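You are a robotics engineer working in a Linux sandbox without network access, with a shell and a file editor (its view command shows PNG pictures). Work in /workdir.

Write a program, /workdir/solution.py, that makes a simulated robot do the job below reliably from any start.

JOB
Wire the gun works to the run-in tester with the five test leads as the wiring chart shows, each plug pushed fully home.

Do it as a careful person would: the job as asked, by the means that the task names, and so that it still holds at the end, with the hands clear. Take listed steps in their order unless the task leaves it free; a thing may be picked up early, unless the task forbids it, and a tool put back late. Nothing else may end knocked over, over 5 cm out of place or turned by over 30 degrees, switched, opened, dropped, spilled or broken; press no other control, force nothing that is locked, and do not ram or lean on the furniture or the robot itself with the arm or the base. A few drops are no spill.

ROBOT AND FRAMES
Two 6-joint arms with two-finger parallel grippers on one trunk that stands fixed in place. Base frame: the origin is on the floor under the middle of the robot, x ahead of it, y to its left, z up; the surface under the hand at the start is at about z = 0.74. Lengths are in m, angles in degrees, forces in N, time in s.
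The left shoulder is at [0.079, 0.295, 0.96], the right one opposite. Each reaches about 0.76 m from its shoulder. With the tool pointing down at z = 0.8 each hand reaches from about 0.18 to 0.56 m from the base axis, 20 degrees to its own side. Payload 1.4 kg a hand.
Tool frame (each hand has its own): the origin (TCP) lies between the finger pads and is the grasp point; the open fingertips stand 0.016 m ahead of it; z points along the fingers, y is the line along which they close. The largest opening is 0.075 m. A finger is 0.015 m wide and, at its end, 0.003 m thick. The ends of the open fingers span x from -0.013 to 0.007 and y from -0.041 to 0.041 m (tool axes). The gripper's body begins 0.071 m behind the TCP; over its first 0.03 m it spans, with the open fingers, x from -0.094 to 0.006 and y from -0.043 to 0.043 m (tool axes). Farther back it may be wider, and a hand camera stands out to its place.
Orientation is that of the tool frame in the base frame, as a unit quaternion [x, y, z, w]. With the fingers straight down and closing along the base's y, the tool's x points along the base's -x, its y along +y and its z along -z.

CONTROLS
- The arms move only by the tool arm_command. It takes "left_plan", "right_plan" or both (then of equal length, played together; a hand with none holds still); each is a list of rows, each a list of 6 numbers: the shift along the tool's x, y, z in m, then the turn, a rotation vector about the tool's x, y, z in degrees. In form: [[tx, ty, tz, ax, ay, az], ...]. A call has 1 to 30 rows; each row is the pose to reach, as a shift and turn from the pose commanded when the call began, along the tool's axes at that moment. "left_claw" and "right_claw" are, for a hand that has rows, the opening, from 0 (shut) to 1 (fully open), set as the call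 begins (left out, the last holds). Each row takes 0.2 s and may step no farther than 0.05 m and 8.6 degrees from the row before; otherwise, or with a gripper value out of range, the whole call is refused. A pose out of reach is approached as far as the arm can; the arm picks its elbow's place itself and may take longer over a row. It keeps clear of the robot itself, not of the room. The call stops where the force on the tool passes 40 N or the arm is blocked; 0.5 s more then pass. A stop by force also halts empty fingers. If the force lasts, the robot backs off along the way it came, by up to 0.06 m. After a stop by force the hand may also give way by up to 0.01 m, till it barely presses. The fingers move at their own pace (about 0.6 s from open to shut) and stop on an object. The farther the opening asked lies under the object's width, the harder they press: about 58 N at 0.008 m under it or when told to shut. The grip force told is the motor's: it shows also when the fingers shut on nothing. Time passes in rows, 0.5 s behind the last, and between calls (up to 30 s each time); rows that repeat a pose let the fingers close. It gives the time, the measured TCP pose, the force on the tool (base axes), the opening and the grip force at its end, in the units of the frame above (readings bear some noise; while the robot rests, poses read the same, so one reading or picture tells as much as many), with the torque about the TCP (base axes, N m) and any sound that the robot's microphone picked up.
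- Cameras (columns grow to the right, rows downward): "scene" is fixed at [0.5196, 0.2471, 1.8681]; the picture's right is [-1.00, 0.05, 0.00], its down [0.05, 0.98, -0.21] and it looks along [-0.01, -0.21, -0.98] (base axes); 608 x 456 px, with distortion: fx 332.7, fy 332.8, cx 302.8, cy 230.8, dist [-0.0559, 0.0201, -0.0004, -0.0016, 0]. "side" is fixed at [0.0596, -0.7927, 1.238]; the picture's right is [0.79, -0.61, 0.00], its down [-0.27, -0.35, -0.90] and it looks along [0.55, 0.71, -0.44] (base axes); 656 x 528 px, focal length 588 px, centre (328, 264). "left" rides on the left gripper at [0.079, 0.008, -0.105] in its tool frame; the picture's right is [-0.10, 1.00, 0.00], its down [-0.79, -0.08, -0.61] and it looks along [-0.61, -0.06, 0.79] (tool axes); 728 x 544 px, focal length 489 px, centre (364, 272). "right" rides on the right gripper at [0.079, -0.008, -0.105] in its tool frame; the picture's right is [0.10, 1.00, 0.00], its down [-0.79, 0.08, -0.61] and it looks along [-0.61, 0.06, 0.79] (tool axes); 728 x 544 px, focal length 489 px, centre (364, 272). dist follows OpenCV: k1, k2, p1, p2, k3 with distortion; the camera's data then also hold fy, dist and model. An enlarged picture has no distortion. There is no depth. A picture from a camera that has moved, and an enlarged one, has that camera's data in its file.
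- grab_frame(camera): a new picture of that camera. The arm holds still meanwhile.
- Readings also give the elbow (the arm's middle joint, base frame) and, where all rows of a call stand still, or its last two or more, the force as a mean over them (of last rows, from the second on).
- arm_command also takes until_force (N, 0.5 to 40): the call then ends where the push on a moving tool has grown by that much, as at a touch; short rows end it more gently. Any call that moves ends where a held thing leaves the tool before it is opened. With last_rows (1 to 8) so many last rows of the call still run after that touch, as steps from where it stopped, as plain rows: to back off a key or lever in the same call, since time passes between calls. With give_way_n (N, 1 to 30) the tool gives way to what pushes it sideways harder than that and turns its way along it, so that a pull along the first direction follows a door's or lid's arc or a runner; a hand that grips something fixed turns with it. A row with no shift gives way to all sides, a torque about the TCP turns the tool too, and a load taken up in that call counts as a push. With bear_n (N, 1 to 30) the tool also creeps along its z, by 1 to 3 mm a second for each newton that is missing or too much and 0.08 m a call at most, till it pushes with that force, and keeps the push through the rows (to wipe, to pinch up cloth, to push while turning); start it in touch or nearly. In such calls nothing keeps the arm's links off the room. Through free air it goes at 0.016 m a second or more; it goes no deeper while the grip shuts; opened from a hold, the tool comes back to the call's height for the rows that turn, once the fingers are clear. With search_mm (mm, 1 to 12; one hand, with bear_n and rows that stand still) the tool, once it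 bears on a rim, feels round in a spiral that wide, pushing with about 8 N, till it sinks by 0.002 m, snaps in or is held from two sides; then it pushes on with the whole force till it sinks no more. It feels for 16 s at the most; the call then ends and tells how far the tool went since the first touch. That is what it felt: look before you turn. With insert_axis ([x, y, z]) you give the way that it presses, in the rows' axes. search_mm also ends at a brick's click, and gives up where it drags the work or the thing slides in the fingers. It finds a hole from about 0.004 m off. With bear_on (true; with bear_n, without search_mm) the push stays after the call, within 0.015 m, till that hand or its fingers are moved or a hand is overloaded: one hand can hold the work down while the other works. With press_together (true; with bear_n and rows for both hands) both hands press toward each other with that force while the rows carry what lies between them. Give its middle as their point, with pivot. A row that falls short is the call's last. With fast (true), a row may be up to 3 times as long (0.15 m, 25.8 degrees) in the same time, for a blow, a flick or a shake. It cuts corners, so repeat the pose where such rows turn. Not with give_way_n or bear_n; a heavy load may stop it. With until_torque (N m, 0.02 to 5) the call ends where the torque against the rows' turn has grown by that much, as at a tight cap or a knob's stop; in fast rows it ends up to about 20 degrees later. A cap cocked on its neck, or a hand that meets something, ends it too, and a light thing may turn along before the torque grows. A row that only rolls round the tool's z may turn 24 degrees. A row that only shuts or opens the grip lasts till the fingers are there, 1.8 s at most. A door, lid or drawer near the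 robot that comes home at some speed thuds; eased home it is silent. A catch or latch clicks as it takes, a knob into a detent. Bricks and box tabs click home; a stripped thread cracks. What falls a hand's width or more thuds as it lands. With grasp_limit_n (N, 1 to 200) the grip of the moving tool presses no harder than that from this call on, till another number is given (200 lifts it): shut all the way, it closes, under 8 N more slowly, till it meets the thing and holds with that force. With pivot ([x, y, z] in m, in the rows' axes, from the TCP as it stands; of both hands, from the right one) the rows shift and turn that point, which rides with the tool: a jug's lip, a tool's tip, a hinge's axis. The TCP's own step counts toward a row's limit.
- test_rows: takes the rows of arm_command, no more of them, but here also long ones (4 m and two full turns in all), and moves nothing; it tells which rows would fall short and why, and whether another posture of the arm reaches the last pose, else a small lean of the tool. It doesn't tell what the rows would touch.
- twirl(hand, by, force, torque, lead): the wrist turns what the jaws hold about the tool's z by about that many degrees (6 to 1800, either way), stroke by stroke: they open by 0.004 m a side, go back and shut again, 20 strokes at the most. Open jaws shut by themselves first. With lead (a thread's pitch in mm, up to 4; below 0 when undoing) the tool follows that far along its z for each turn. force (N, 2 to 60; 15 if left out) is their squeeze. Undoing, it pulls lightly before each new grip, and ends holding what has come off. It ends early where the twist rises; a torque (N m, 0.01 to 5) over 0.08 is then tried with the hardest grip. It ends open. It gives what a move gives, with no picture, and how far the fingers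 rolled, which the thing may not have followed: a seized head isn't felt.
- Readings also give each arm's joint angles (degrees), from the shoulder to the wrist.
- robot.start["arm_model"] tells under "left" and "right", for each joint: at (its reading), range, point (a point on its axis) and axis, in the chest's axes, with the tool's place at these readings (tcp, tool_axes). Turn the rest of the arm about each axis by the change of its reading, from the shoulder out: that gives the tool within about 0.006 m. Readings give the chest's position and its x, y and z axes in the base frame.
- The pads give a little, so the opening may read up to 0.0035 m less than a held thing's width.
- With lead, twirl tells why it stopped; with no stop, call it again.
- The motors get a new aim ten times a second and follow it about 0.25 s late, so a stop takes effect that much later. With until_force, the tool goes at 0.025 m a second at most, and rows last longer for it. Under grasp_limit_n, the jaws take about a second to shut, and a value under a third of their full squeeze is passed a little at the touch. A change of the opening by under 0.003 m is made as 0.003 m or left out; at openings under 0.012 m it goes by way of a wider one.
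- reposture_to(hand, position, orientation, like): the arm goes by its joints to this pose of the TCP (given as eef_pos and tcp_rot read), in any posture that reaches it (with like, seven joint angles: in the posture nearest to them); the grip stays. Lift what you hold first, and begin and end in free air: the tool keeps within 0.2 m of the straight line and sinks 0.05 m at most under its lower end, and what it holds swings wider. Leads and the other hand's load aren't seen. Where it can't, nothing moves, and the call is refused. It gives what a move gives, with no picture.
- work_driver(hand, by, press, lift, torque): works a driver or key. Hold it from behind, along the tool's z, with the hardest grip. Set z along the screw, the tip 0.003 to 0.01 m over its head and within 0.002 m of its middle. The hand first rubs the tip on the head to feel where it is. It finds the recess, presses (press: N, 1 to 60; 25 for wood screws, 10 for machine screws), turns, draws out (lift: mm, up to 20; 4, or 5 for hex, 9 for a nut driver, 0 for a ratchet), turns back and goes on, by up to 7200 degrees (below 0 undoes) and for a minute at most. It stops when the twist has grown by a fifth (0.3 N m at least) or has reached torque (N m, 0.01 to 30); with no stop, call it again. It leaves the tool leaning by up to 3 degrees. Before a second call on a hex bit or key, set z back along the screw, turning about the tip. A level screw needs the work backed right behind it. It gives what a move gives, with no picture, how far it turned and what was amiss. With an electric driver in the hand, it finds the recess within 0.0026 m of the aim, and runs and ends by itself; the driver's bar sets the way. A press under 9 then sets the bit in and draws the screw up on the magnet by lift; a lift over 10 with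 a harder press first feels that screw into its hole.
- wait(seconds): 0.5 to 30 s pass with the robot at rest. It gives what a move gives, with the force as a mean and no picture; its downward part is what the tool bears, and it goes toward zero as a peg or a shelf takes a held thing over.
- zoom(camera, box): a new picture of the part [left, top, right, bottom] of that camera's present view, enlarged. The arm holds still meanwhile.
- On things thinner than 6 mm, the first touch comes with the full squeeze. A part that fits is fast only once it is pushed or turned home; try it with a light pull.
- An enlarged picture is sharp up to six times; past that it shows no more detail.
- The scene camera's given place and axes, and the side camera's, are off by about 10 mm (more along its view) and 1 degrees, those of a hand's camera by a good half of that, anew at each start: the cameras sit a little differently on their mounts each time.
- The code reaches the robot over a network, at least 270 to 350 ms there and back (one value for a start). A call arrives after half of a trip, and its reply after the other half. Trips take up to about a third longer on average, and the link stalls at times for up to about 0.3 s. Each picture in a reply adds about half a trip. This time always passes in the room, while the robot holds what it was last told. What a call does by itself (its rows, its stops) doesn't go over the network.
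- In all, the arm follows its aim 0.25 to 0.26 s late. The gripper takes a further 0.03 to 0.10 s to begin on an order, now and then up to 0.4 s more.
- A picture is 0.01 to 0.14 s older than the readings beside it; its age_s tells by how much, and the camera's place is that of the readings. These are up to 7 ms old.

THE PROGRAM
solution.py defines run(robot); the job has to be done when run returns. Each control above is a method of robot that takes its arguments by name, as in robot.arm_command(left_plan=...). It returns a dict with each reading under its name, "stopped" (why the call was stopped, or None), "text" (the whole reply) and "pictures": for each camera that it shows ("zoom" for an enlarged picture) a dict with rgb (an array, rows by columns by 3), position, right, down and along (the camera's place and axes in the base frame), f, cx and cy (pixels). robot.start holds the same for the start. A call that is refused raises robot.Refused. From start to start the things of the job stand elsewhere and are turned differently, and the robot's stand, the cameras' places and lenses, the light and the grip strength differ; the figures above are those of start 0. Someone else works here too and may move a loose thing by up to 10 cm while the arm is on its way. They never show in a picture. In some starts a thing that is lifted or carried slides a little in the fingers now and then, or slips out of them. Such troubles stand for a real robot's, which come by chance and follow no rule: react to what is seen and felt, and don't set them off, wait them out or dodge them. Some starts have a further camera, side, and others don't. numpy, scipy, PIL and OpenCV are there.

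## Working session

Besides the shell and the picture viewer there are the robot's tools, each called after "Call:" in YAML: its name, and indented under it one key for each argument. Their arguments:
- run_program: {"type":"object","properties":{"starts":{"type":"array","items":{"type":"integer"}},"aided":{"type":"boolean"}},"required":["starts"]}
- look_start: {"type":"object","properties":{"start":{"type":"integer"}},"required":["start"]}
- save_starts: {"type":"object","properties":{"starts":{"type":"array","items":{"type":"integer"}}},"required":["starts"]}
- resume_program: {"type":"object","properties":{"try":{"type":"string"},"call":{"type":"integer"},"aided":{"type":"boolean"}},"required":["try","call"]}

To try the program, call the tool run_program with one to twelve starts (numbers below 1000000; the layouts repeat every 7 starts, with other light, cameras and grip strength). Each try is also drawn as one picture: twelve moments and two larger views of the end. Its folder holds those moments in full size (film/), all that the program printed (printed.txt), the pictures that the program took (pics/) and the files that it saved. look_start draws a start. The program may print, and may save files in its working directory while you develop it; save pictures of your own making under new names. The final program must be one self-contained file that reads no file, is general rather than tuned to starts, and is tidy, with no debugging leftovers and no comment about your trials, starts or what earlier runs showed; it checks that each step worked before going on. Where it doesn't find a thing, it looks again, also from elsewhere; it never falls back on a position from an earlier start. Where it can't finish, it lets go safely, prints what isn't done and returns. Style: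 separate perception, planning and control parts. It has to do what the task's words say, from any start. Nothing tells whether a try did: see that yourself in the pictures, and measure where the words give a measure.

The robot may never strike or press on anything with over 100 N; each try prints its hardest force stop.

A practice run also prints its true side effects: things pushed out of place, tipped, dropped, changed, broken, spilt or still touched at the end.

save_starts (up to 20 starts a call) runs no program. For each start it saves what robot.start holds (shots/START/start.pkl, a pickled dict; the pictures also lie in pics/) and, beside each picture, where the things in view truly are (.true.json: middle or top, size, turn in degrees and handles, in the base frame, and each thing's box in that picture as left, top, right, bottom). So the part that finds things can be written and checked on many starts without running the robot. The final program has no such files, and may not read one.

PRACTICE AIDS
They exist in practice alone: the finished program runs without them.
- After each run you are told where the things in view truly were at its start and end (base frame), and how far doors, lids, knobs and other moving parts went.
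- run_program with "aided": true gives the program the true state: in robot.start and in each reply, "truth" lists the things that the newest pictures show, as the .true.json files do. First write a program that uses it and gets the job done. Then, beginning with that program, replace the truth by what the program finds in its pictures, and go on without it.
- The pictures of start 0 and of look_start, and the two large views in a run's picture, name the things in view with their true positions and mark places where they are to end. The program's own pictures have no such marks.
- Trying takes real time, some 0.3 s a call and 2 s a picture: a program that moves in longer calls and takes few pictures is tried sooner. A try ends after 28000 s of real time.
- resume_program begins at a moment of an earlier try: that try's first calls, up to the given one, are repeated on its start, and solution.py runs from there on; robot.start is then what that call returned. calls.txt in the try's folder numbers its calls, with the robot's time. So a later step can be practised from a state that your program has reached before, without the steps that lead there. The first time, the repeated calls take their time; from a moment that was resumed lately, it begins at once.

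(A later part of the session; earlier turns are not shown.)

```bash
cd /workdir && cat src/b_panels.py src/c_plugs.py
```

```text
# =============================================================================
# Perception: pictures
# =============================================================================


class View:
    """A colour-balanced picture with the pose of its camera."""

    def __init__(self, picture, camera, balance):
        self.rgb = picture["rgb"].astype(np.float32) * np.float32(balance)
        self.focal = picture["f"]
        self.centre = np.array([picture["cx"], picture["cy"]])
        self.camera = camera
        self.hidden = np.zeros(self.rgb.shape[:2], np.uint8)

    @cached_property
    def hsv(self):
        return cv2.cvtColor(cv2.GaussianBlur(self.rgb, (0, 0), 0.8) / 255, cv2.COLOR_RGB2HSV)

    @cached_property
    def tones(self):
        """The picture smoothed, on a scale that gives dark and bright edges a like weight."""
        return cv2.GaussianBlur(np.sqrt(self.rgb), (0, 0), max(0.7, self.focal / 1300))

    def hide(self, points, frame):
        """Marks the part of the picture that a convex body covers."""
        ahead = apply(inverse(self.camera) @ frame, points)[:, 2] > 0.015
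        if ahead.sum() > 2:
            paint_hull(self.hidden, self.project(points[ahead], frame))

    def scale(self, point):
        """Pixels per metre at a point."""
        return self.focal / np.linalg.norm(point - self.camera[:3, 3])

    def project(self, points, frame=np.eye(4)):
        """Pixels of points that are given in a frame."""
        local = apply(inverse(self.camera) @ frame, points)
        return self.centre + self.focal * local[..., :2] / np.maximum(local[..., 2:], 1e-3)

    def ray(self, pixels):
        flat = (np.asarray(pixels, float) - self.centre) / self.focal
        return np.concatenate([flat, np.ones_like(flat[..., :1])], -1) @ self.camera[:3, :3].T

    def on_level(self, pixels, height):
        """Where the pixels' rays come down to a height; far away where they do not."""
        rays = self.ray(pixels)
        return self.camera[:3, 3] + rays * (height - self.camera[2, 3]) / np.minimum(rays[..., 2:], -1e-3)


def sample(image, pixels):
    """Interpolated values at a grid of pixels, NaN outside the picture."""
    where = np.clip(pixels - 0.5, -10, 10000).astype(np.float32)
    return cv2.remap(image, where[..., 0], where[..., 1], cv2.INTER_LINEAR,
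                     borderMode=cv2.BORDER_CONSTANT, borderValue=(np.nan,) * 3)


def paint_hull(image, pixels):
    corners = np.rint((np.clip(pixels, -30000, 30000) - 0.5) * 16).astype(np.int32)
    cv2.fillConvexPoly(image, cv2.convexHull(corners), 1, shift=4)


def colour_balance(rgb):
    """Channel gains that make the bench top grey."""
    pixels = rgb[::4, ::4].reshape(-1, 3).astype(float)
    pixels = pixels[(pixels.min(1) > 60) & (pixels.max(1) < 235)]
    pixels = pixels[np.ptp(pixels, axis=1) < 0.25 * pixels.max(1)]
    return 1.0 / np.median(pixels / pixels.mean(1, keepdims=True), axis=0)


def strongest_rise(profiles, steps):
    """Where each profile rises most steeply, favouring its middle; NaN where it does not."""
    slope = ndimage.gaussian_filter1d(np.nan_to_num(np.gradient(profiles, axis=1)), 1.0, axis=1,
                                      mode="nearest")
    before, here, after = slope[:, :-2], slope[:, 1:-1], slope[:, 2:]
    peaks = np.where((here > before) & (here >= after), here, 0.0)
    best = np.argmax(peaks * np.exp(-0.5 * (steps[1:-1] / steps[-1]) ** 2), axis=1)
    before, here, after, peak = (a[np.arange(len(best)), best] for a in (before, here, after, peaks))
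    fraction = 0.5 * (before - after) / np.minimum(before - 2 * here + after, -1e-9)
    return np.where(peak > 0, steps[best + 1] + fraction * (steps[1] - steps[0]), np.nan)


def find_fingertips(view):
    """Pixels of the two open fingers' far corners, the picture's left one first."""
    grey = cv2.GaussianBlur(view.rgb.max(2), (0, 0), 0.8)
    bench = np.median(grey[: len(grey) // 3])
    dark = cv2.morphologyEx((grey < 0.62 * bench).astype(np.uint8), cv2.MORPH_OPEN, np.ones((3, 3)))
    tips = []
    for columns in (slice(0, int(view.centre[0])), slice(int(view.centre[0]), None)):
        _, parts, stats, _ = cv2.connectedComponentsWithStats(dark[:, columns])
        if len(stats) < 2:
            return None
        rows, cols = np.nonzero(parts == 1 + np.argmax(stats[1:, cv2.CC_STAT_AREA]))
        top = rows < rows.min() + 4
        tips.append([cols[top].mean() + columns.start + 0.5, rows.min() + 0.5])
    return np.array(tips)


# =============================================================================
# Perception: the two socket panels
# A panel's frame: origin at its middle socket, x into it, y to the left, z up.
# =============================================================================

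NOMINAL_BENCH_Z = 0.74
SOCKET_PITCH = 0.044
SOCKET_HEIGHT = 0.032
RING_INNER, RING_OUTER = 0.00621, 0.00943
LABEL_HALF_WIDTH, LABEL_HALF_HEIGHT, LABEL_RISE = 0.02009, 0.00563, 0.0199
PANEL_TOP = 0.03418
TOP_LABEL_HALF_WIDTH, TOP_LABEL_FRONT, TOP_LABEL_BACK = 0.02057, 0.00504, 0.02024
SOCKET_OFFSETS = SOCKET_PITCH * np.arange(2, -3, -1)
PAINT_BLUENESS = {"tester": 0.42, "gun works": -0.85}


def panel_edges():
    """Points on the printed edges: place, way to the paint, face normal, and ring or label."""
    edges = []
    for y in SOCKET_OFFSETS:
        for angle in np.arange(16) * np.pi / 8:
            way = np.cos(angle) * Y + np.sin(angle) * Z
            edges += [(y * Y + RING_OUTER * way, way, -X, True),
                      (y * Y + RING_INNER * way, -way, -X, True)]
        top_middle = (TOP_LABEL_FRONT + TOP_LABEL_BACK) / 2 * X + PANEL_TOP * Z
        labels = [(LABEL_RISE * Z, LABEL_HALF_WIDTH, LABEL_HALF_HEIGHT, Z, -X),
                  (top_middle, TOP_LABEL_HALF_WIDTH, (TOP_LABEL_BACK - TOP_LABEL_FRONT) / 2, X, Z)]
        for middle, half_width, half_height, up, normal in labels:
            middle = middle + y * Y
            for side in (-1, 1):
                edges += [(middle + t * half_width * Y + side * half_height * up, side * up, normal, False)
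                          for t in np.linspace(-0.87, 0.87, 9)]
                edges += [(middle + side * half_width * Y + t * half_height * up, side * Y, normal, False)
                          for t in (-0.6, 0.0, 0.6)]
    return [np.array(column) for column in zip(*edges)]


PANEL_EDGES = panel_edges()


def paint_map(view, kind):
    """About 1 where the picture has that panel's paint, 0 where it is grey."""
    rgb = cv2.GaussianBlur(view.rgb, (0, 0), 0.7)
    blueness = (rgb[..., 2] - rgb[..., 0]) / (rgb.mean(2) + 15)
    return np.clip(blueness / PAINT_BLUENESS[kind], -0.2, 1.3)


def search_panel(view, kind, guess, span, sockets_needed):
    """A rough pose from the row of rings, looked for within a span to either side of a guess."""
    y, z = np.meshgrid(np.arange(span + 0.12, -span - 0.12, -0.001), np.arange(0.07, -0.07, -0.001))
    grid = np.stack([0 * y, y, z], -1)
    paint = np.nan_to_num(sample(paint_map(view, kind), view.project(grid, guess)))
    radius = np.hypot(*np.mgrid[-12:13, -12:13]) * 0.001
    printed = ((radius > RING_INNER) & (radius < RING_OUTER)) | (radius < 0.0028)
    painted = ~printed & (radius < 0.0125)
    kernel = (painted / painted.sum() - printed / printed.sum()).astype(np.float32)
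    response = cv2.filter2D(paint, -1, kernel)
    response *= cv2.filter2D(np.float32(paint > 0.4), -1, np.float32(painted / painted.sum())) > 0.8
    near = np.clip(ndimage.maximum_filter(response, 5), 0, 0.35)
    best = (0.0, None)
    for pitch in SOCKET_PITCH * 1000 * np.arange(0.76, 1.3, 0.03):
        for slope in np.arange(-0.18, 0.19, 0.03):
            steps = np.rint(np.outer(np.arange(-2, 3), [pitch * slope, pitch])).astype(int)
            total = sum(np.roll(near, -step, (0, 1)) for step in steps) * (np.abs(y) <= span)
            if total.max() > best[0]:
                best = (total.max(), np.unravel_index(total.argmax(), total.shape) + steps)
    model, seen = [], []
    for offset, (row, column) in zip(SOCKET_OFFSETS, best[1] if best[0] else []):
        window = np.s_[max(row - 4, 0):row + 5, max(column - 4, 0):column + 5]
        if response[window].size and response[window].max() > 0.15:
            model.append(offset * Y)
            seen.append(grid[window].reshape(-1, 3)[response[window].argmax()])
    if len(model) < sockets_needed:
        return None
    pixels = view.project(seen, guess)

    def residuals(change):
        return np.r_[(view.project(model, guess @ small_pose(change)) - pixels).ravel(), change[3:] / 0.04]

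    return guess @ small_pose(least_squares(residuals, np.zeros(6), x_scale=0.01).x)


def fit_panel(view, kind, guess, shift_doubt=0.02, turn_doubt=0.1):
    """The pose that lays rings and labels on the picture, and how many edge points agree."""
    points, ways, normals, on_ring = PANEL_EDGES
    paint = paint_map(view, kind)
    smooth = cv2.GaussianBlur(view.rgb, (0, 0), 0.7)
    brightest, grey = smooth.max(2), smooth.mean(2)
    facing = (unit(apply(inverse(guess), view.camera[:3, 3]) - points) * normals).sum(1) > 0.25
    pixel = 0.5 * view.focal / 490
    doubt = np.repeat([shift_doubt, turn_doubt], 3)
    change = np.zeros(6)
    for reach in (0.003, 0.002, 0.0012, 0.001):
        panel = guess @ small_pose(change)
        steps = np.linspace(-reach, reach, 25)
        lines = view.project(points[:, None] + steps[:, None] * ways[:, None], panel)
        if reach > 0.0015:
            profiles = sample(paint, lines)
        else:
            profiles = np.where(on_ring[:, None], sample(brightest, lines), -sample(grey, lines))
        found = points + np.nan_to_num(rise := strongest_rise(profiles, steps))[:, None] * ways
        sides = view.project(found[:, None] + np.array([[-0.001], [0.0013]]) * ways[:, None], panel)
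        (inside, outside), (light_inside, light_outside) = sample(paint, sides).T, sample(grey, sides).T
        good = facing & np.isfinite(rise) & (outside > 0.35) & (outside - inside > 0.15)
        good &= on_ring | (light_inside > 1.15 * light_outside)
        if good.sum() < 15:
            return guess, 0
        pixels = view.project(found[good], panel)
        along = view.project((found + 0.001 * np.cross(normals, ways))[good], panel) - pixels
        across = unit(along[:, ::-1] * [-1, 1])

        def misses(values):
            seen = view.project(points[good], guess @ small_pose(values))
            return ((seen - pixels) * across).sum(1) / pixel

        change = robust_fit(misses, change, doubt, 3.0 if reach > 0.0015 else 1.0)
    return guess @ small_pose(change), int((np.abs(misses(change)) < 1.5).sum())


def sight_panel(view, kind, guess, span=0.05):
    """The panel's pose where it shows clearly near a guess, else None."""
    rough = search_panel(view, kind, guess, span, 4)
    panel, agreeing = (None, 0) if rough is None else fit_panel(view, kind, rough)
    return panel if agreeing > 230 else None


def locate_panel(view, kind):
    """The panel's pose without a guess, from the foot of a large patch of its paint."""
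    paint = cv2.morphologyEx(np.uint8(paint_map(view, kind) > 0.55), cv2.MORPH_OPEN, np.ones((7, 7)))
    _, parts, stats, _ = cv2.connectedComponentsWithStats(paint)
    for part in 1 + np.argsort(-stats[1:, cv2.CC_STAT_AREA])[:3]:
        ground = view.on_level(np.argwhere(parts == part)[:, ::-1], NOMINAL_BENCH_Z)
        foot = ground[ground[:, 0] < np.percentile(ground[:, 0], 2) + 0.025]
        guess = pose([foot[:, 0].min(), np.median(foot[:, 1]), NOMINAL_BENCH_Z + SOCKET_HEIGHT])
        panel = sight_panel(view, kind, guess, 0.1) if np.linalg.norm(guess[:2, 3]) < 0.9 else None
        if panel is not None:
            return panel
    return None


def robust_fit(misses, values, doubt, tolerance, rounds=4):
    """Gauss-Newton steps that discount outliers and keep each value within its doubt of zero."""
    for _ in range(rounds):
        now = misses(values)
        slopes = np.array([misses(values + 1e-3 * d * e) - now
                           for d, e in zip(doubt, np.eye(len(values)))]).T / 1e-3
        weights = 1.0 / (1.0 + (now / tolerance) ** 2)
        normal = slopes.T @ (weights[:, None] * slopes) + np.eye(len(values))
        values = values - doubt * np.linalg.solve(normal, slopes.T @ (weights * now) + values / doubt)
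    return values


# =============================================================================
# Perception: leads and plugs
# A plug's frame: origin in the middle of the body's front face, x along the pin.
# =============================================================================

LEAD_COLOURS = {            # hue, hue tolerance, least saturation
    "brown": (20.0, 8.0, 0.28),
    "blue": (-136.0, 9.0, 0.40),
    "green": (132.0, 16.0, 0.26),
    "red": (1.5, 8.0, 0.38),
    "yellow": (44.0, 11.0, 0.38),
}
LEAD_LENGTH = 0.53
PLUG_RADIUS = 0.007
PIN_LENGTH = 0.014
BODY_LENGTH = 0.0325
PLUG_MIDDLE = -0.014 * X
OUTLINE_POINTS = 90


def tube(sections, squareness):
    """Vertices of a body along x, from (x, half width) sections."""
    angles = (np.arange(24) + 0.5) * np.pi / 12
    ring = np.c_[0 * angles, np.cos(angles), np.sin(angles)]
    ring /= ((np.abs(ring) ** squareness).sum(1) ** (1 / squareness))[:, None]
    return np.concatenate([x * X + half_width * ring for x, half_width in sections])


PLUG_BODY = tube([(0.0, 0.006), (-0.0012, 0.007), (-0.0283, 0.007), (-BODY_LENGTH, 0.0048)], 3.7)
PLUG_TAIL = tube([(-BODY_LENGTH, 0.0027), (-0.046, 0.0017)], 2.0)


def lead_mask(view, colour):
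    """Where the picture has a lead's colour."""
    centre, tolerance, least = LEAD_COLOURS[colour]
    hue, saturation, value = view.hsv.transpose(2, 0, 1)
    return (np.abs(wrap(hue - centre)) < tolerance) & (saturation > least) & (value > 0.11)


def plug_outline(view, plug):
    """Points of the body on its outline in the picture, with the outward normals there."""
    pixels = view.project(PLUG_BODY, plug)
    corners = cv2.convexHull(pixels.astype(np.float32), returnPoints=False).ravel()
    following = np.roll(corners, -1)
    sides = pixels[following] - pixels[corners]
    ends = np.cumsum(np.linalg.norm(sides, axis=1))
    places = (np.arange(OUTLINE_POINTS) + 0.5) * ends[-1] / OUTLINE_POINTS
    side = np.searchsorted(ends, places)
    left = ((ends[side] - places) / np.linalg.norm(sides[side], axis=1))[:, None]
    points = PLUG_BODY[corners[side]] * left + PLUG_BODY[following[side]] * (1 - left)
    return points, unit(sides[side][:, ::-1] * [1, -1])


def plug_evidence(view, colour):
    """1 where the picture has the lead's colour, 0 where it may be covered, -1 elsewhere."""
    others = np.any([lead_mask(view, other) for other in LEAD_COLOURS if other != colour], axis=0)
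    return np.float32(np.where(others | (view.hidden > 0), 0, np.where(lead_mask(view, colour), 1, -1)))


def plug_match(view, evidence, plug):
    """How well a plug at this pose explains the evidence, 1 at best."""
    body, tail = view.project(PLUG_BODY, plug), view.project(PLUG_TAIL, plug)
    margin = 0.0035 * view.scale(plug[:3, 3])
    both = np.r_[body, tail]
    low = np.maximum(np.floor(both.min(0) - margin), 0).astype(int)
    high = np.maximum(np.ceil(both.max(0) + margin), 0).astype(int)
    patch = evidence[low[1]:high[1], low[0]:high[0]]
    if not patch.size:
        return 0.0
    inside = np.zeros(patch.shape, np.uint8)
    paint_hull(inside, body - low)
    paint_hull(inside, tail - low)
    around = (cv2.distanceTransform(1 - inside, cv2.DIST_L2, 3) < margin) & (inside == 0)
    area = sum(cv2.contourArea(cv2.convexHull(np.float32(part))) for part in (body, tail))
    return (patch[inside > 0].sum() - 0.8 * (patch[around] > 0).sum()) / area


def plug_edges(view, colour, plug, reach):
    """Outline points paired with the edges of the lead's colour found within a reach of them."""
    points, normals = plug_outline(view, plug)
    scale = view.scale(plug[:3, 3])
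    steps = np.linspace(-reach, reach, 41) * scale
    pixels = view.project(points, plug)
    profiles = sample(view.tones, pixels[:, None] + steps[:, None] * normals[:, None])
    slopes = np.linalg.norm(np.nan_to_num(np.gradient(profiles, axis=1)), axis=2)
    rise = strongest_rise(np.cumsum(slopes, axis=1) - slopes / 2, steps)
    found = pixels + np.nan_to_num(rise)[:, None] * normals
    sides = found[:, None] + max(0.0005 * scale, 1.8) * np.array([[-1], [1]]) * normals[:, None]
    inside, outside = np.nan_to_num(sample(view.tones, sides)).transpose(1, 0, 2)
    hue, saturation, _ = cv2.cvtColor(inside[None] ** 2 / 255, cv2.COLOR_RGB2HSV)[0].T
    good = np.isfinite(rise) & (np.linalg.norm(inside - outside, axis=1) > 1.0)
    good &= (np.abs(wrap(hue - LEAD_COLOURS[colour][0])) < LEAD_COLOURS[colour][1] + 6) & (saturation > 0.15)
    good &= sample(np.float32(view.hidden), sides).max(1) < 0.5
    return points[good], found[good], normals[good], max(0.00015 * scale, 0.5)


def fit_plug(views, colour, guess, doubt, reaches=(0.003, 0.0018, 0.001)):
    """The pose that lays the plug's outline on the views, and the share of it that agrees."""
    change = np.zeros(6)
    for reach in reaches:
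        plug = guess @ small_pose(change)
        edges = [plug_edges(view, colour, plug, reach) for view in views]

        def misses(values):
            moved = guess @ small_pose(values)
            return np.concatenate([((view.project(points, moved) - found) * normals).sum(1) / error
                                   for view, (points, found, normals, error) in zip(views, edges)])

        if sum(len(points) for points, *_ in edges) < 8:
            return guess, 0.0
        change = robust_fit(misses, change, np.array(doubt), 1.5)
    return guess @ small_pose(change), (np.abs(misses(change)) < 2.0).sum() / (OUTLINE_POINTS * len(views))


def find_plugs(view, colour, places):
    """The plugs of one lead that lie on a level grid of places in this view, as (match, pose)."""
    evidence = plug_evidence(view, colour)
    top_view = np.nan_to_num(sample(np.maximum(evidence, 0), view.project(places)))
    top_view *= np.linalg.norm(places - view.camera[:3, 3], axis=-1) < 0.55
    blobs = cv2.GaussianBlur(top_view, (0, 0), 2.5) - cv2.GaussianBlur(top_view, (0, 0), 9)
    peaks = np.argwhere((blobs == ndimage.maximum_filter(blobs, 11)) & (blobs > 0.28))
    plugs = []
    for row, column in sorted(peaks, key=lambda peak: -blobs[tuple(peak)])[:5]:
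        def lying(yaw, slide):
            return pose(places[row, column], yawed(yaw)) @ pose(slide * X - PLUG_MIDDLE)

        def match(plug):
            return plug_match(view, evidence, plug)

        axis = max(range(0, 360, 12), key=lambda yaw: match(lying(yaw, 0.0)))
        for yaw in (axis, axis + 180):
            rough = max((lying(yaw, slide) for slide in np.arange(-0.009, 0.01, 0.003)), key=match)
            plug, _ = fit_plug([view], colour, rough, (0.005, 0.005, 0.0001, 0.002, 0.002, 0.2))
            plugs.append((match(plug), plug))
    return plugs


def distinct_plugs(plugs, least_match):
    """The best match at each place, best first."""
    distinct = []
    for match, plug in sorted(plugs, key=lambda fit: -fit[0]):
        middle = apply(plug, PLUG_MIDDLE)
        if match > least_match and all(np.linalg.norm(middle - apply(other, PLUG_MIDDLE)) > 0.014
                                       for _, other in distinct):
            distinct.append((match, plug))
    return distinct



def lead_stretch(points, near, height):
    """Where points of a lead form a single strand near a place, a pose that grips take it by."""
    nearest = points[np.argmin(np.linalg.norm(points - near, axis=1))]
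    strand = points[np.linalg.norm(points - nearest, axis=1) < 0.018]
    if len(strand) < 12 or np.linalg.norm(nearest - near) > 0.02:
        return None
    spreads, axes = np.linalg.eigh(np.cov(strand.T))
    if spreads[0] > 0.0022 ** 2 or spreads[1] < 0.008 ** 2:
        return None
    return pose([*strand.mean(0), height + PLUG_RADIUS - 0.004], yawed(yaw_of(axes[:, 1]))) @ pose(-PLUG_MIDDLE)
```

```bash
cd /workdir && cat src/d_calib.py src/e_bench.py src/i_survey.py
```

```text
# =============================================================================
# Perception: where the hands and their cameras truly are
# =============================================================================

HANDS = ("left", "right")
FULL_OPENING = 0.075
JOINT_STIFFNESS = np.array([80.0, 75.0, 65.0, 10.5, 10.0, 9.0])         # N m per radian
FINGERTIP = np.array([0.0065, 0.0015, 0.014])       # its far corner, with the fingers shut


def reported_camera(picture):
    axes = np.c_[picture["right"], picture["down"], picture["along"]]
    return pose(picture["position"], Rotation.from_matrix(axes).as_matrix())


class HandModel:
    """The difference between an arm's readings and the truth: joint offsets, sag, camera mount."""

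    SAG = np.radians([0.035, 0.035, 0.09, 0.5, 0.4, 0.2])       # per N m of load
    PLAY = np.radians([0.1, 0.0, 0.0, 0.15, 0.12, 0.05])
    DOUBT = np.r_[np.radians([0.4, 0.4, 0.4, 1.2, 1.2, 1.2]),
                  np.radians([0.001, 0.02, 0.04, 0.25, 0.25, 0.2]),
                  0.006, 0.006, 0.008, np.radians([0.6, 0.6, 0.6])]

    def __init__(self, kinematics, nominal_mount):
        self.kinematics = kinematics
        self.nominal_mount = nominal_mount
        self.values = np.zeros(len(self.DOUBT))

    @property
    def mount(self):
        return self.nominal_mount @ small_pose(self.values[12:])

    def correction(self, joints, swing=0.0, effort=0.0):
        """Takes a read pose to the true one, given the first joint's last way and the joints' push."""
        tool, axes, points = self.kinematics.chain(joints)
        weights = [((points[1] + points[2]) / 2, 13, 2), ((points[2] + points[3]) / 2, 10, 3),
                   (points[3], 4, 3), (points[4], 4, 4), (apply(tool, [-0.035, 0, -0.11]), 8, 6)]
        torque = np.zeros(6) - effort
        for centre, newtons, carriers in weights:
            lever = (centre - points)[:carriers]
            torque[:carriers] += newtons * (axes[:carriers, 1] * lever[:, 0] - axes[:carriers, 0] * lever[:, 1])
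        slack = np.r_[np.clip(2 * torque[0] - swing, -1, 1), np.tanh(torque[1:] / 0.1)]
        change = self.values[:6] + (self.SAG + self.values[6:12]) * torque + self.PLAY * slack
        return self.kinematics.chain(joints + np.degrees(change))[0] @ inverse(tool)

    def camera(self, shot):
        """The true pose of the camera for a shot."""
        read = reported_camera(shot.picture)
        return self.correction(shot.joints, shot.swing, shot.effort) @ read @ small_pose(self.values[12:])


class Shot:
    """A hand camera's picture with the arm's state at that time."""

    def __init__(self, arm, picture):
        self.picture, self.hand, self.gap = picture, arm.hand, arm.gap
        self.joints, self.swing, self.effort = arm.joints, arm.swing, arm.effort


def calibrate(models, panels, sightings, fingertips):
    """Adjusts both hand models and both panels' poses to all that the cameras saw of them."""
    kinds, size = list(panels), len(HandModel.DOUBT)
    doubt = np.r_[np.tile(HandModel.DOUBT, 2), np.tile([0.05, 0.05, 0.05, 0.2], len(kinds))]
    upright = {kind: level(panel) for kind, panel in panels.items()}

    def adopt(values):
        for i, hand in enumerate(HANDS):
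            models[hand].values = values[i * size:(i + 1) * size]
        for kind, (x, y, z, yaw) in zip(kinds, values[2 * size:].reshape(-1, 4)):
            panels[kind] = upright[kind] @ small_pose([x, y, z, 0, 0, yaw])

    def misses(values):
        adopt(values)
        result = [pose_error(models[shot.hand].camera(shot) @ seen, panels[kind])
                  / np.repeat([0.0005, np.radians(0.17)], 3) for shot, kind, seen in sightings]
        for shot, pixels in fingertips:
            corners = (FINGERTIP + shot.gap / 2 * Y) * [[1, -1, 1], [1, 1, 1]]
            view = View(dict(shot.picture, rgb=np.zeros(3)), models[shot.hand].mount, 1.0)
            result.append((view.project(corners) - pixels).ravel() / 1.0)
        return np.concatenate(result)

    values = np.r_[models["left"].values, models["right"].values, np.zeros(4 * len(kinds))]
    for tolerance in (30.0, 5.0, 2.0):
        values = robust_fit(misses, values, doubt, tolerance, rounds=2)
    return np.median(np.abs(misses(values)))


# =============================================================================
# Perception: the bench and what is on it
# =============================================================================

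CELL = 0.002
PLACES = np.stack(np.meshgrid(np.arange(0.14, 0.8, CELL), np.arange(-0.72, 0.72, CELL), indexing="ij"), -1)
UNSEEN, BARE, OTHER = -3, -2, -1        # a cell holds one of these, or the number of a lead
PANEL_BOXES = {"tester": [((0.0, -0.119, -0.032), (0.100, 0.119, 0.035))],
               "gun works": [((0.0, -0.119, -0.032), (0.030, 0.119, 0.035)),
                             ((0.03, -0.119, -0.032), (0.120, 0.119, 0.050))]}
CHART_BOX = ((0.15, -0.27, -0.032), (0.36, 0.27, 0.31))         # from between the panels
SEATED_PLUG_BOX = ((-0.042, -0.008, -0.008), (0.0, 0.008, 0.008))


class Bench:
    """The fixtures, the plugs that are home, and what the latest views show of the loose leads."""

    def __init__(self, panels, wiring):
        self.panels, self.wiring = panels, wiring
        self.height = np.mean([panel[2, 3] for panel in panels.values()]) - SOCKET_HEIGHT
        self.seated = set()
        self.top = np.zeros(PLACES.shape[:2], np.uint8)
        self.forget()

    def forget(self):
        """Drops the views, once a lead may have moved."""
        self.cells = np.full(PLACES.shape[:2], UNSEEN)
        self.views, self.found, self.scanned = [], {}, set()

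    def socket(self, colour, kind):
        return self.panels[kind] @ pose(SOCKET_OFFSETS[self.wiring[colour][kind]] * Y)

    def open_ends(self, colour):
        return [kind for kind in self.panels if (colour, kind) not in self.seated]

    def anchors(self, colour):
        """Where the lead comes out of its seated plugs, on the map."""
        return [apply(self.socket(*end), -0.05 * X)[:2] for end in self.seated if end[0] == colour]

    def obstacles(self):
        """Boxes, as (frame, low, high), round all that stands fast on the bench."""
        between = pose(np.mean([panel[:3, 3] for panel in self.panels.values()], axis=0),
                       self.panels["tester"][:3, :3])
        return ([(panel, *box) for kind, panel in self.panels.items() for box in PANEL_BOXES[kind]]
                + [(self.socket(*end), *SEATED_PLUG_BOX) for end in self.seated] + [(between, *CHART_BOX)])

    def clearance(self, points):
        return np.min([box_distance(points, *box) for box in self.obstacles()], axis=0)

    def places(self, rise):
        return np.dstack([PLACES, np.full(PLACES.shape[:2], self.height + rise)])

    def screen(self, view):
        """Hides the fixtures in a view, so that their paint is not taken for a lead."""
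        for frame, low, high in self.obstacles():
            view.hide(lattice(box_corners(np.subtract(low, 0.002), np.add(high, 0.002)), (8, 8, 8)), frame)
        return view

    def absorb(self, view):
        """Enters a view in the map."""
        self.views.append(self.screen(view))
        _, saturation, value = view.hsv.transpose(2, 0, 1)
        shown = np.where((saturation < 0.2) & (value > 0.17), BARE, OTHER)
        for number, colour in enumerate(LEAD_COLOURS):
            shown[lead_mask(view, colour)] = number
        shown[view.hidden > 0] = UNSEEN
        places = self.places(0.002)
        pixels = np.float32(np.clip(view.project(places) - 0.5, -10, 10000))
        cells = cv2.remap(np.int16(shown), pixels[..., 0], pixels[..., 1], cv2.INTER_NEAREST,
                          borderMode=cv2.BORDER_CONSTANT, borderValue=UNSEEN)
        seen = (cells != UNSEEN) & (unit(view.camera[:3, 3] - places)[..., 2] > 0.5)
        self.cells[seen] = cells[seen]
        plain = cv2.morphologyEx(np.uint8(seen & (cells == BARE)), cv2.MORPH_OPEN, np.ones((15, 15)))
        _, parts, stats, _ = cv2.connectedComponentsWithStats(plain)
        wide = (parts > 0) & (stats[parts, cv2.CC_STAT_AREA] * CELL ** 2 > 0.008)
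        if wide.any():
            cv2.fillConvexPoly(self.top, cv2.convexHull(cv2.findNonZero(wide | self.top)), 1)

    @staticmethod
    def at(chart, points):
        """A map's values at points."""
        index = np.rint((np.asarray(points)[..., :2] - PLACES[0, 0]) / CELL).astype(int)
        return chart[tuple(np.moveaxis(np.clip(index, 0, np.array(chart.shape) - 1), -1, 0))]

    def room_to_edge(self):
        return CELL * cv2.distanceTransform(np.pad(self.top, 1), cv2.DIST_L2, 5)[1:-1, 1:-1]

    def lead(self, colour):
        """The cells that a lead lies on."""
        return (self.cells == list(LEAD_COLOURS).index(colour)) & (self.room_to_edge() > 0.015)

    def leads(self, besides=None):
        return np.any([self.lead(colour) for colour in LEAD_COLOURS if colour != besides], axis=0)

    def room_to_leads(self, besides=None):
        """Each cell's distance from the leads and from what is unknown."""
        taken = cv2.medianBlur(np.uint8(self.cells == UNSEEN), 5) | self.leads(besides) | (self.top == 0)
        return CELL * cv2.distanceTransform(np.uint8(taken == 0), cv2.DIST_L2, 5)

    def loose_plugs(self, colour, least_match=0.55):
        """The lead's plugs that the views show lying on the bench, as (match, pose), best first."""
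        for number, view in enumerate(self.views):
            if (number, colour) not in self.found:
                self.found[number, colour] = find_plugs(view, colour, self.places(PLUG_RADIUS))
        plugs = [fit for number in range(len(self.views)) for fit in self.found[number, colour]
                 if self.at(self.top, apply(fit[1], PLUG_MIDDLE))]
        return distinct_plugs(plugs, least_match)[:len(self.open_ends(colour))]

    def crowding(self, colour, plug):
        """The share of the fingers' room beside a plug that other leads take up."""
        beside = lattice(box_corners((-0.03, -0.017, 0), (-0.004, 0.017, 0)), (14, 18, 1))
        return self.at(self.leads(colour), apply(plug, beside)).mean()

    def way_along(self, colour, start):
        """For each cell of a lead, the least length of lead that can lie between it and a point."""
        own = self.lead(colour)
        straight = np.linalg.norm(PLACES - start, axis=-1)
        band = cv2.dilate(np.uint8(own), np.ones((7, 7)))
        reached = np.uint8(own & (straight < straight[own].min() + CELL))
        way = np.zeros(own.shape)
        for step in range(round(LEAD_LENGTH / CELL)):
            kernel = cv2.getStructuringElement(cv2.MORPH_CROSS if step % 2 else cv2.MORPH_RECT, (3, 3))
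            grown = cv2.dilate(reached, kernel) & band
            way[grown > reached] = straight[own].min() + step * CELL
            reached = grown
        return np.maximum(way, straight)

    def free_stretches(self, colour, plugs):
        """Places where the fingers can pinch a lead, as poses like a plug's.

        Each comes with the length of lead from there to the loose end, the shortest first.
        """
        own = self.lead(colour)
        if own.sum() < 30:
            return [], []
        if self.anchors(colour):
            beyond = np.maximum(LEAD_LENGTH - 0.05 - self.way_along(colour, self.anchors(colour)[0]), 0.05)
        else:
            beyond = self.way_along(colour, plugs[0][:2, 3]) if plugs else np.full(own.shape, LEAD_LENGTH / 2)
        free = own & (self.room_to_leads(colour) > 0.016) & (beyond < 0.36)
        stretches, lengths = [], []
        for point, length in sorted(zip(PLACES[free], beyond[free]), key=lambda place: place[1]):
            stretch = lead_stretch(PLACES[own], point, self.height)
            if stretch is not None and all(np.linalg.norm(stretch[:3, 3] - other[:3, 3]) > 0.015
                                           for other in stretches):
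                stretches.append(stretch)
                lengths.append(length)
        return stretches, lengths

# =============================================================================
# Control: getting to know the bench
# =============================================================================

OWN_PANEL = {"left": "tester", "right": "gun works"}
OWN_VIEWS = ((0, 25, 0, 0.22), (0, 5, 0, 0.25), (50, 20, 0, 0.26), (50, 35, -20, 0.26), (0, 38, -20, 0.25),
             (-30, 30, 25, 0.27), (-65, 35, 0, 0.30), (-55, 15, 0, 0.27))
ACROSS_VIEWS = ((-45, 25, -5, 0.29), (-25, 30, -15, 0.26), (0, 30, -35, 0.25), (15, 10, -30, 0.27))


class Unfinished(Exception):
    """A step that cannot be carried through."""


def park(arm):
    arm.travel(pose([0.27, arm.side * 0.46, 0.95], tool_rotation(0)))


def discover_panel(arm, kind):
    for x, y in ((0.40, 0.13), (0.33, 0.13), (0.40, 0.0), (0.40, 0.26), (0.40, -0.1), (0.30, 0.0)):
        arm.move(pose([x, arm.side * y, 0.93], tool_rotation(0, 25)), opening=FULL_OPENING)
        shot = arm.shoot()
        arm.balance = colour_balance(shot.picture["rgb"])
        panel = locate_panel(arm.view(shot), kind)
        if panel is not None:
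            return level(panel)
    raise Unfinished(f"the {kind} was not found")


def tour_panels(arm, panels):
    """Pictures of both panels from many postures, with the panels as the camera saw them."""
    shots, sightings = [], []
    for kind in sorted(panels, key=lambda kind: kind != OWN_PANEL[arm.hand]):
        for heading, tilt, lean, distance in OWN_VIEWS if kind == OWN_PANEL[arm.hand] else ACROSS_VIEWS:
            rotation = panels[kind][:3, :3] @ tool_rotation(arm.side * heading, tilt, arm.side * lean)
            target = arm.viewpoint(panels[kind][:3, 3], rotation, distance, row=130)
            if arm.path([target], 0.22):
                arm.move(target)
                shots.append((arm.shoot(), kind))
    arm.balance = np.median([colour_balance(shot.picture["rgb"]) for shot, _ in shots], axis=0)
    for shot, kind in shots:
        view = arm.view(shot)
        panel = sight_panel(view, kind, panels[kind])
        if panel is not None:
            sightings.append((shot, kind, inverse(view.camera) @ panel))
    fingers = np.percentile([shot.picture["rgb"] for shot, _ in shots], 85, axis=0)
    fingertips = find_fingertips(View(dict(shots[0][0].picture, rgb=fingers), np.eye(4), 1.0))
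    if len(sightings) < 5 or fingertips is None:
        raise Unfinished(f"the {arm.hand} camera could not be set against the panels")
    return sightings, (shots[0][0], fingertips)


def survey(arms):
    """Finds both panels and learns from them how each arm's readings are off."""
    panels, sightings, fingertips = {}, [], []
    park(arms["left"])
    for hand in ("right", "left"):
        panels[OWN_PANEL[hand]] = discover_panel(arms[hand], OWN_PANEL[hand])
        if hand == "right":
            park(arms[hand])
    for hand in HANDS:
        seen, tips = tour_panels(arms[hand], panels)
        sightings += seen
        fingertips.append(tips)
        park(arms[hand])
    calibrate({hand: arm.model for hand, arm in arms.items()}, panels, sightings, fingertips)
    return panels


SCAN_POSES = ((0.26, 0.42, 0.94, -10, 0.075), (0.37, 0.48, 0.97, 0, 0.0), (0.45, 0.40, 0.96, 8, 0.075),
              (0.38, 0.16, 0.97, 0, 0.0), (0.28, 0.10, 0.94, -10, 0.075))       # x, y, z, tilt, opening


def scan(arm, bench):
    """Looks over the arm's half of the bench."""
    for x, y, z, tilt, opening in SCAN_POSES:
        target = pose([x, arm.side * y, z], tool_rotation(0, tilt))
        if arm.kinematics.reaches(target):
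            arm.travel(target, opening=opening)
            bench.absorb(arm.look())
    bench.scanned.add(arm.hand)
```

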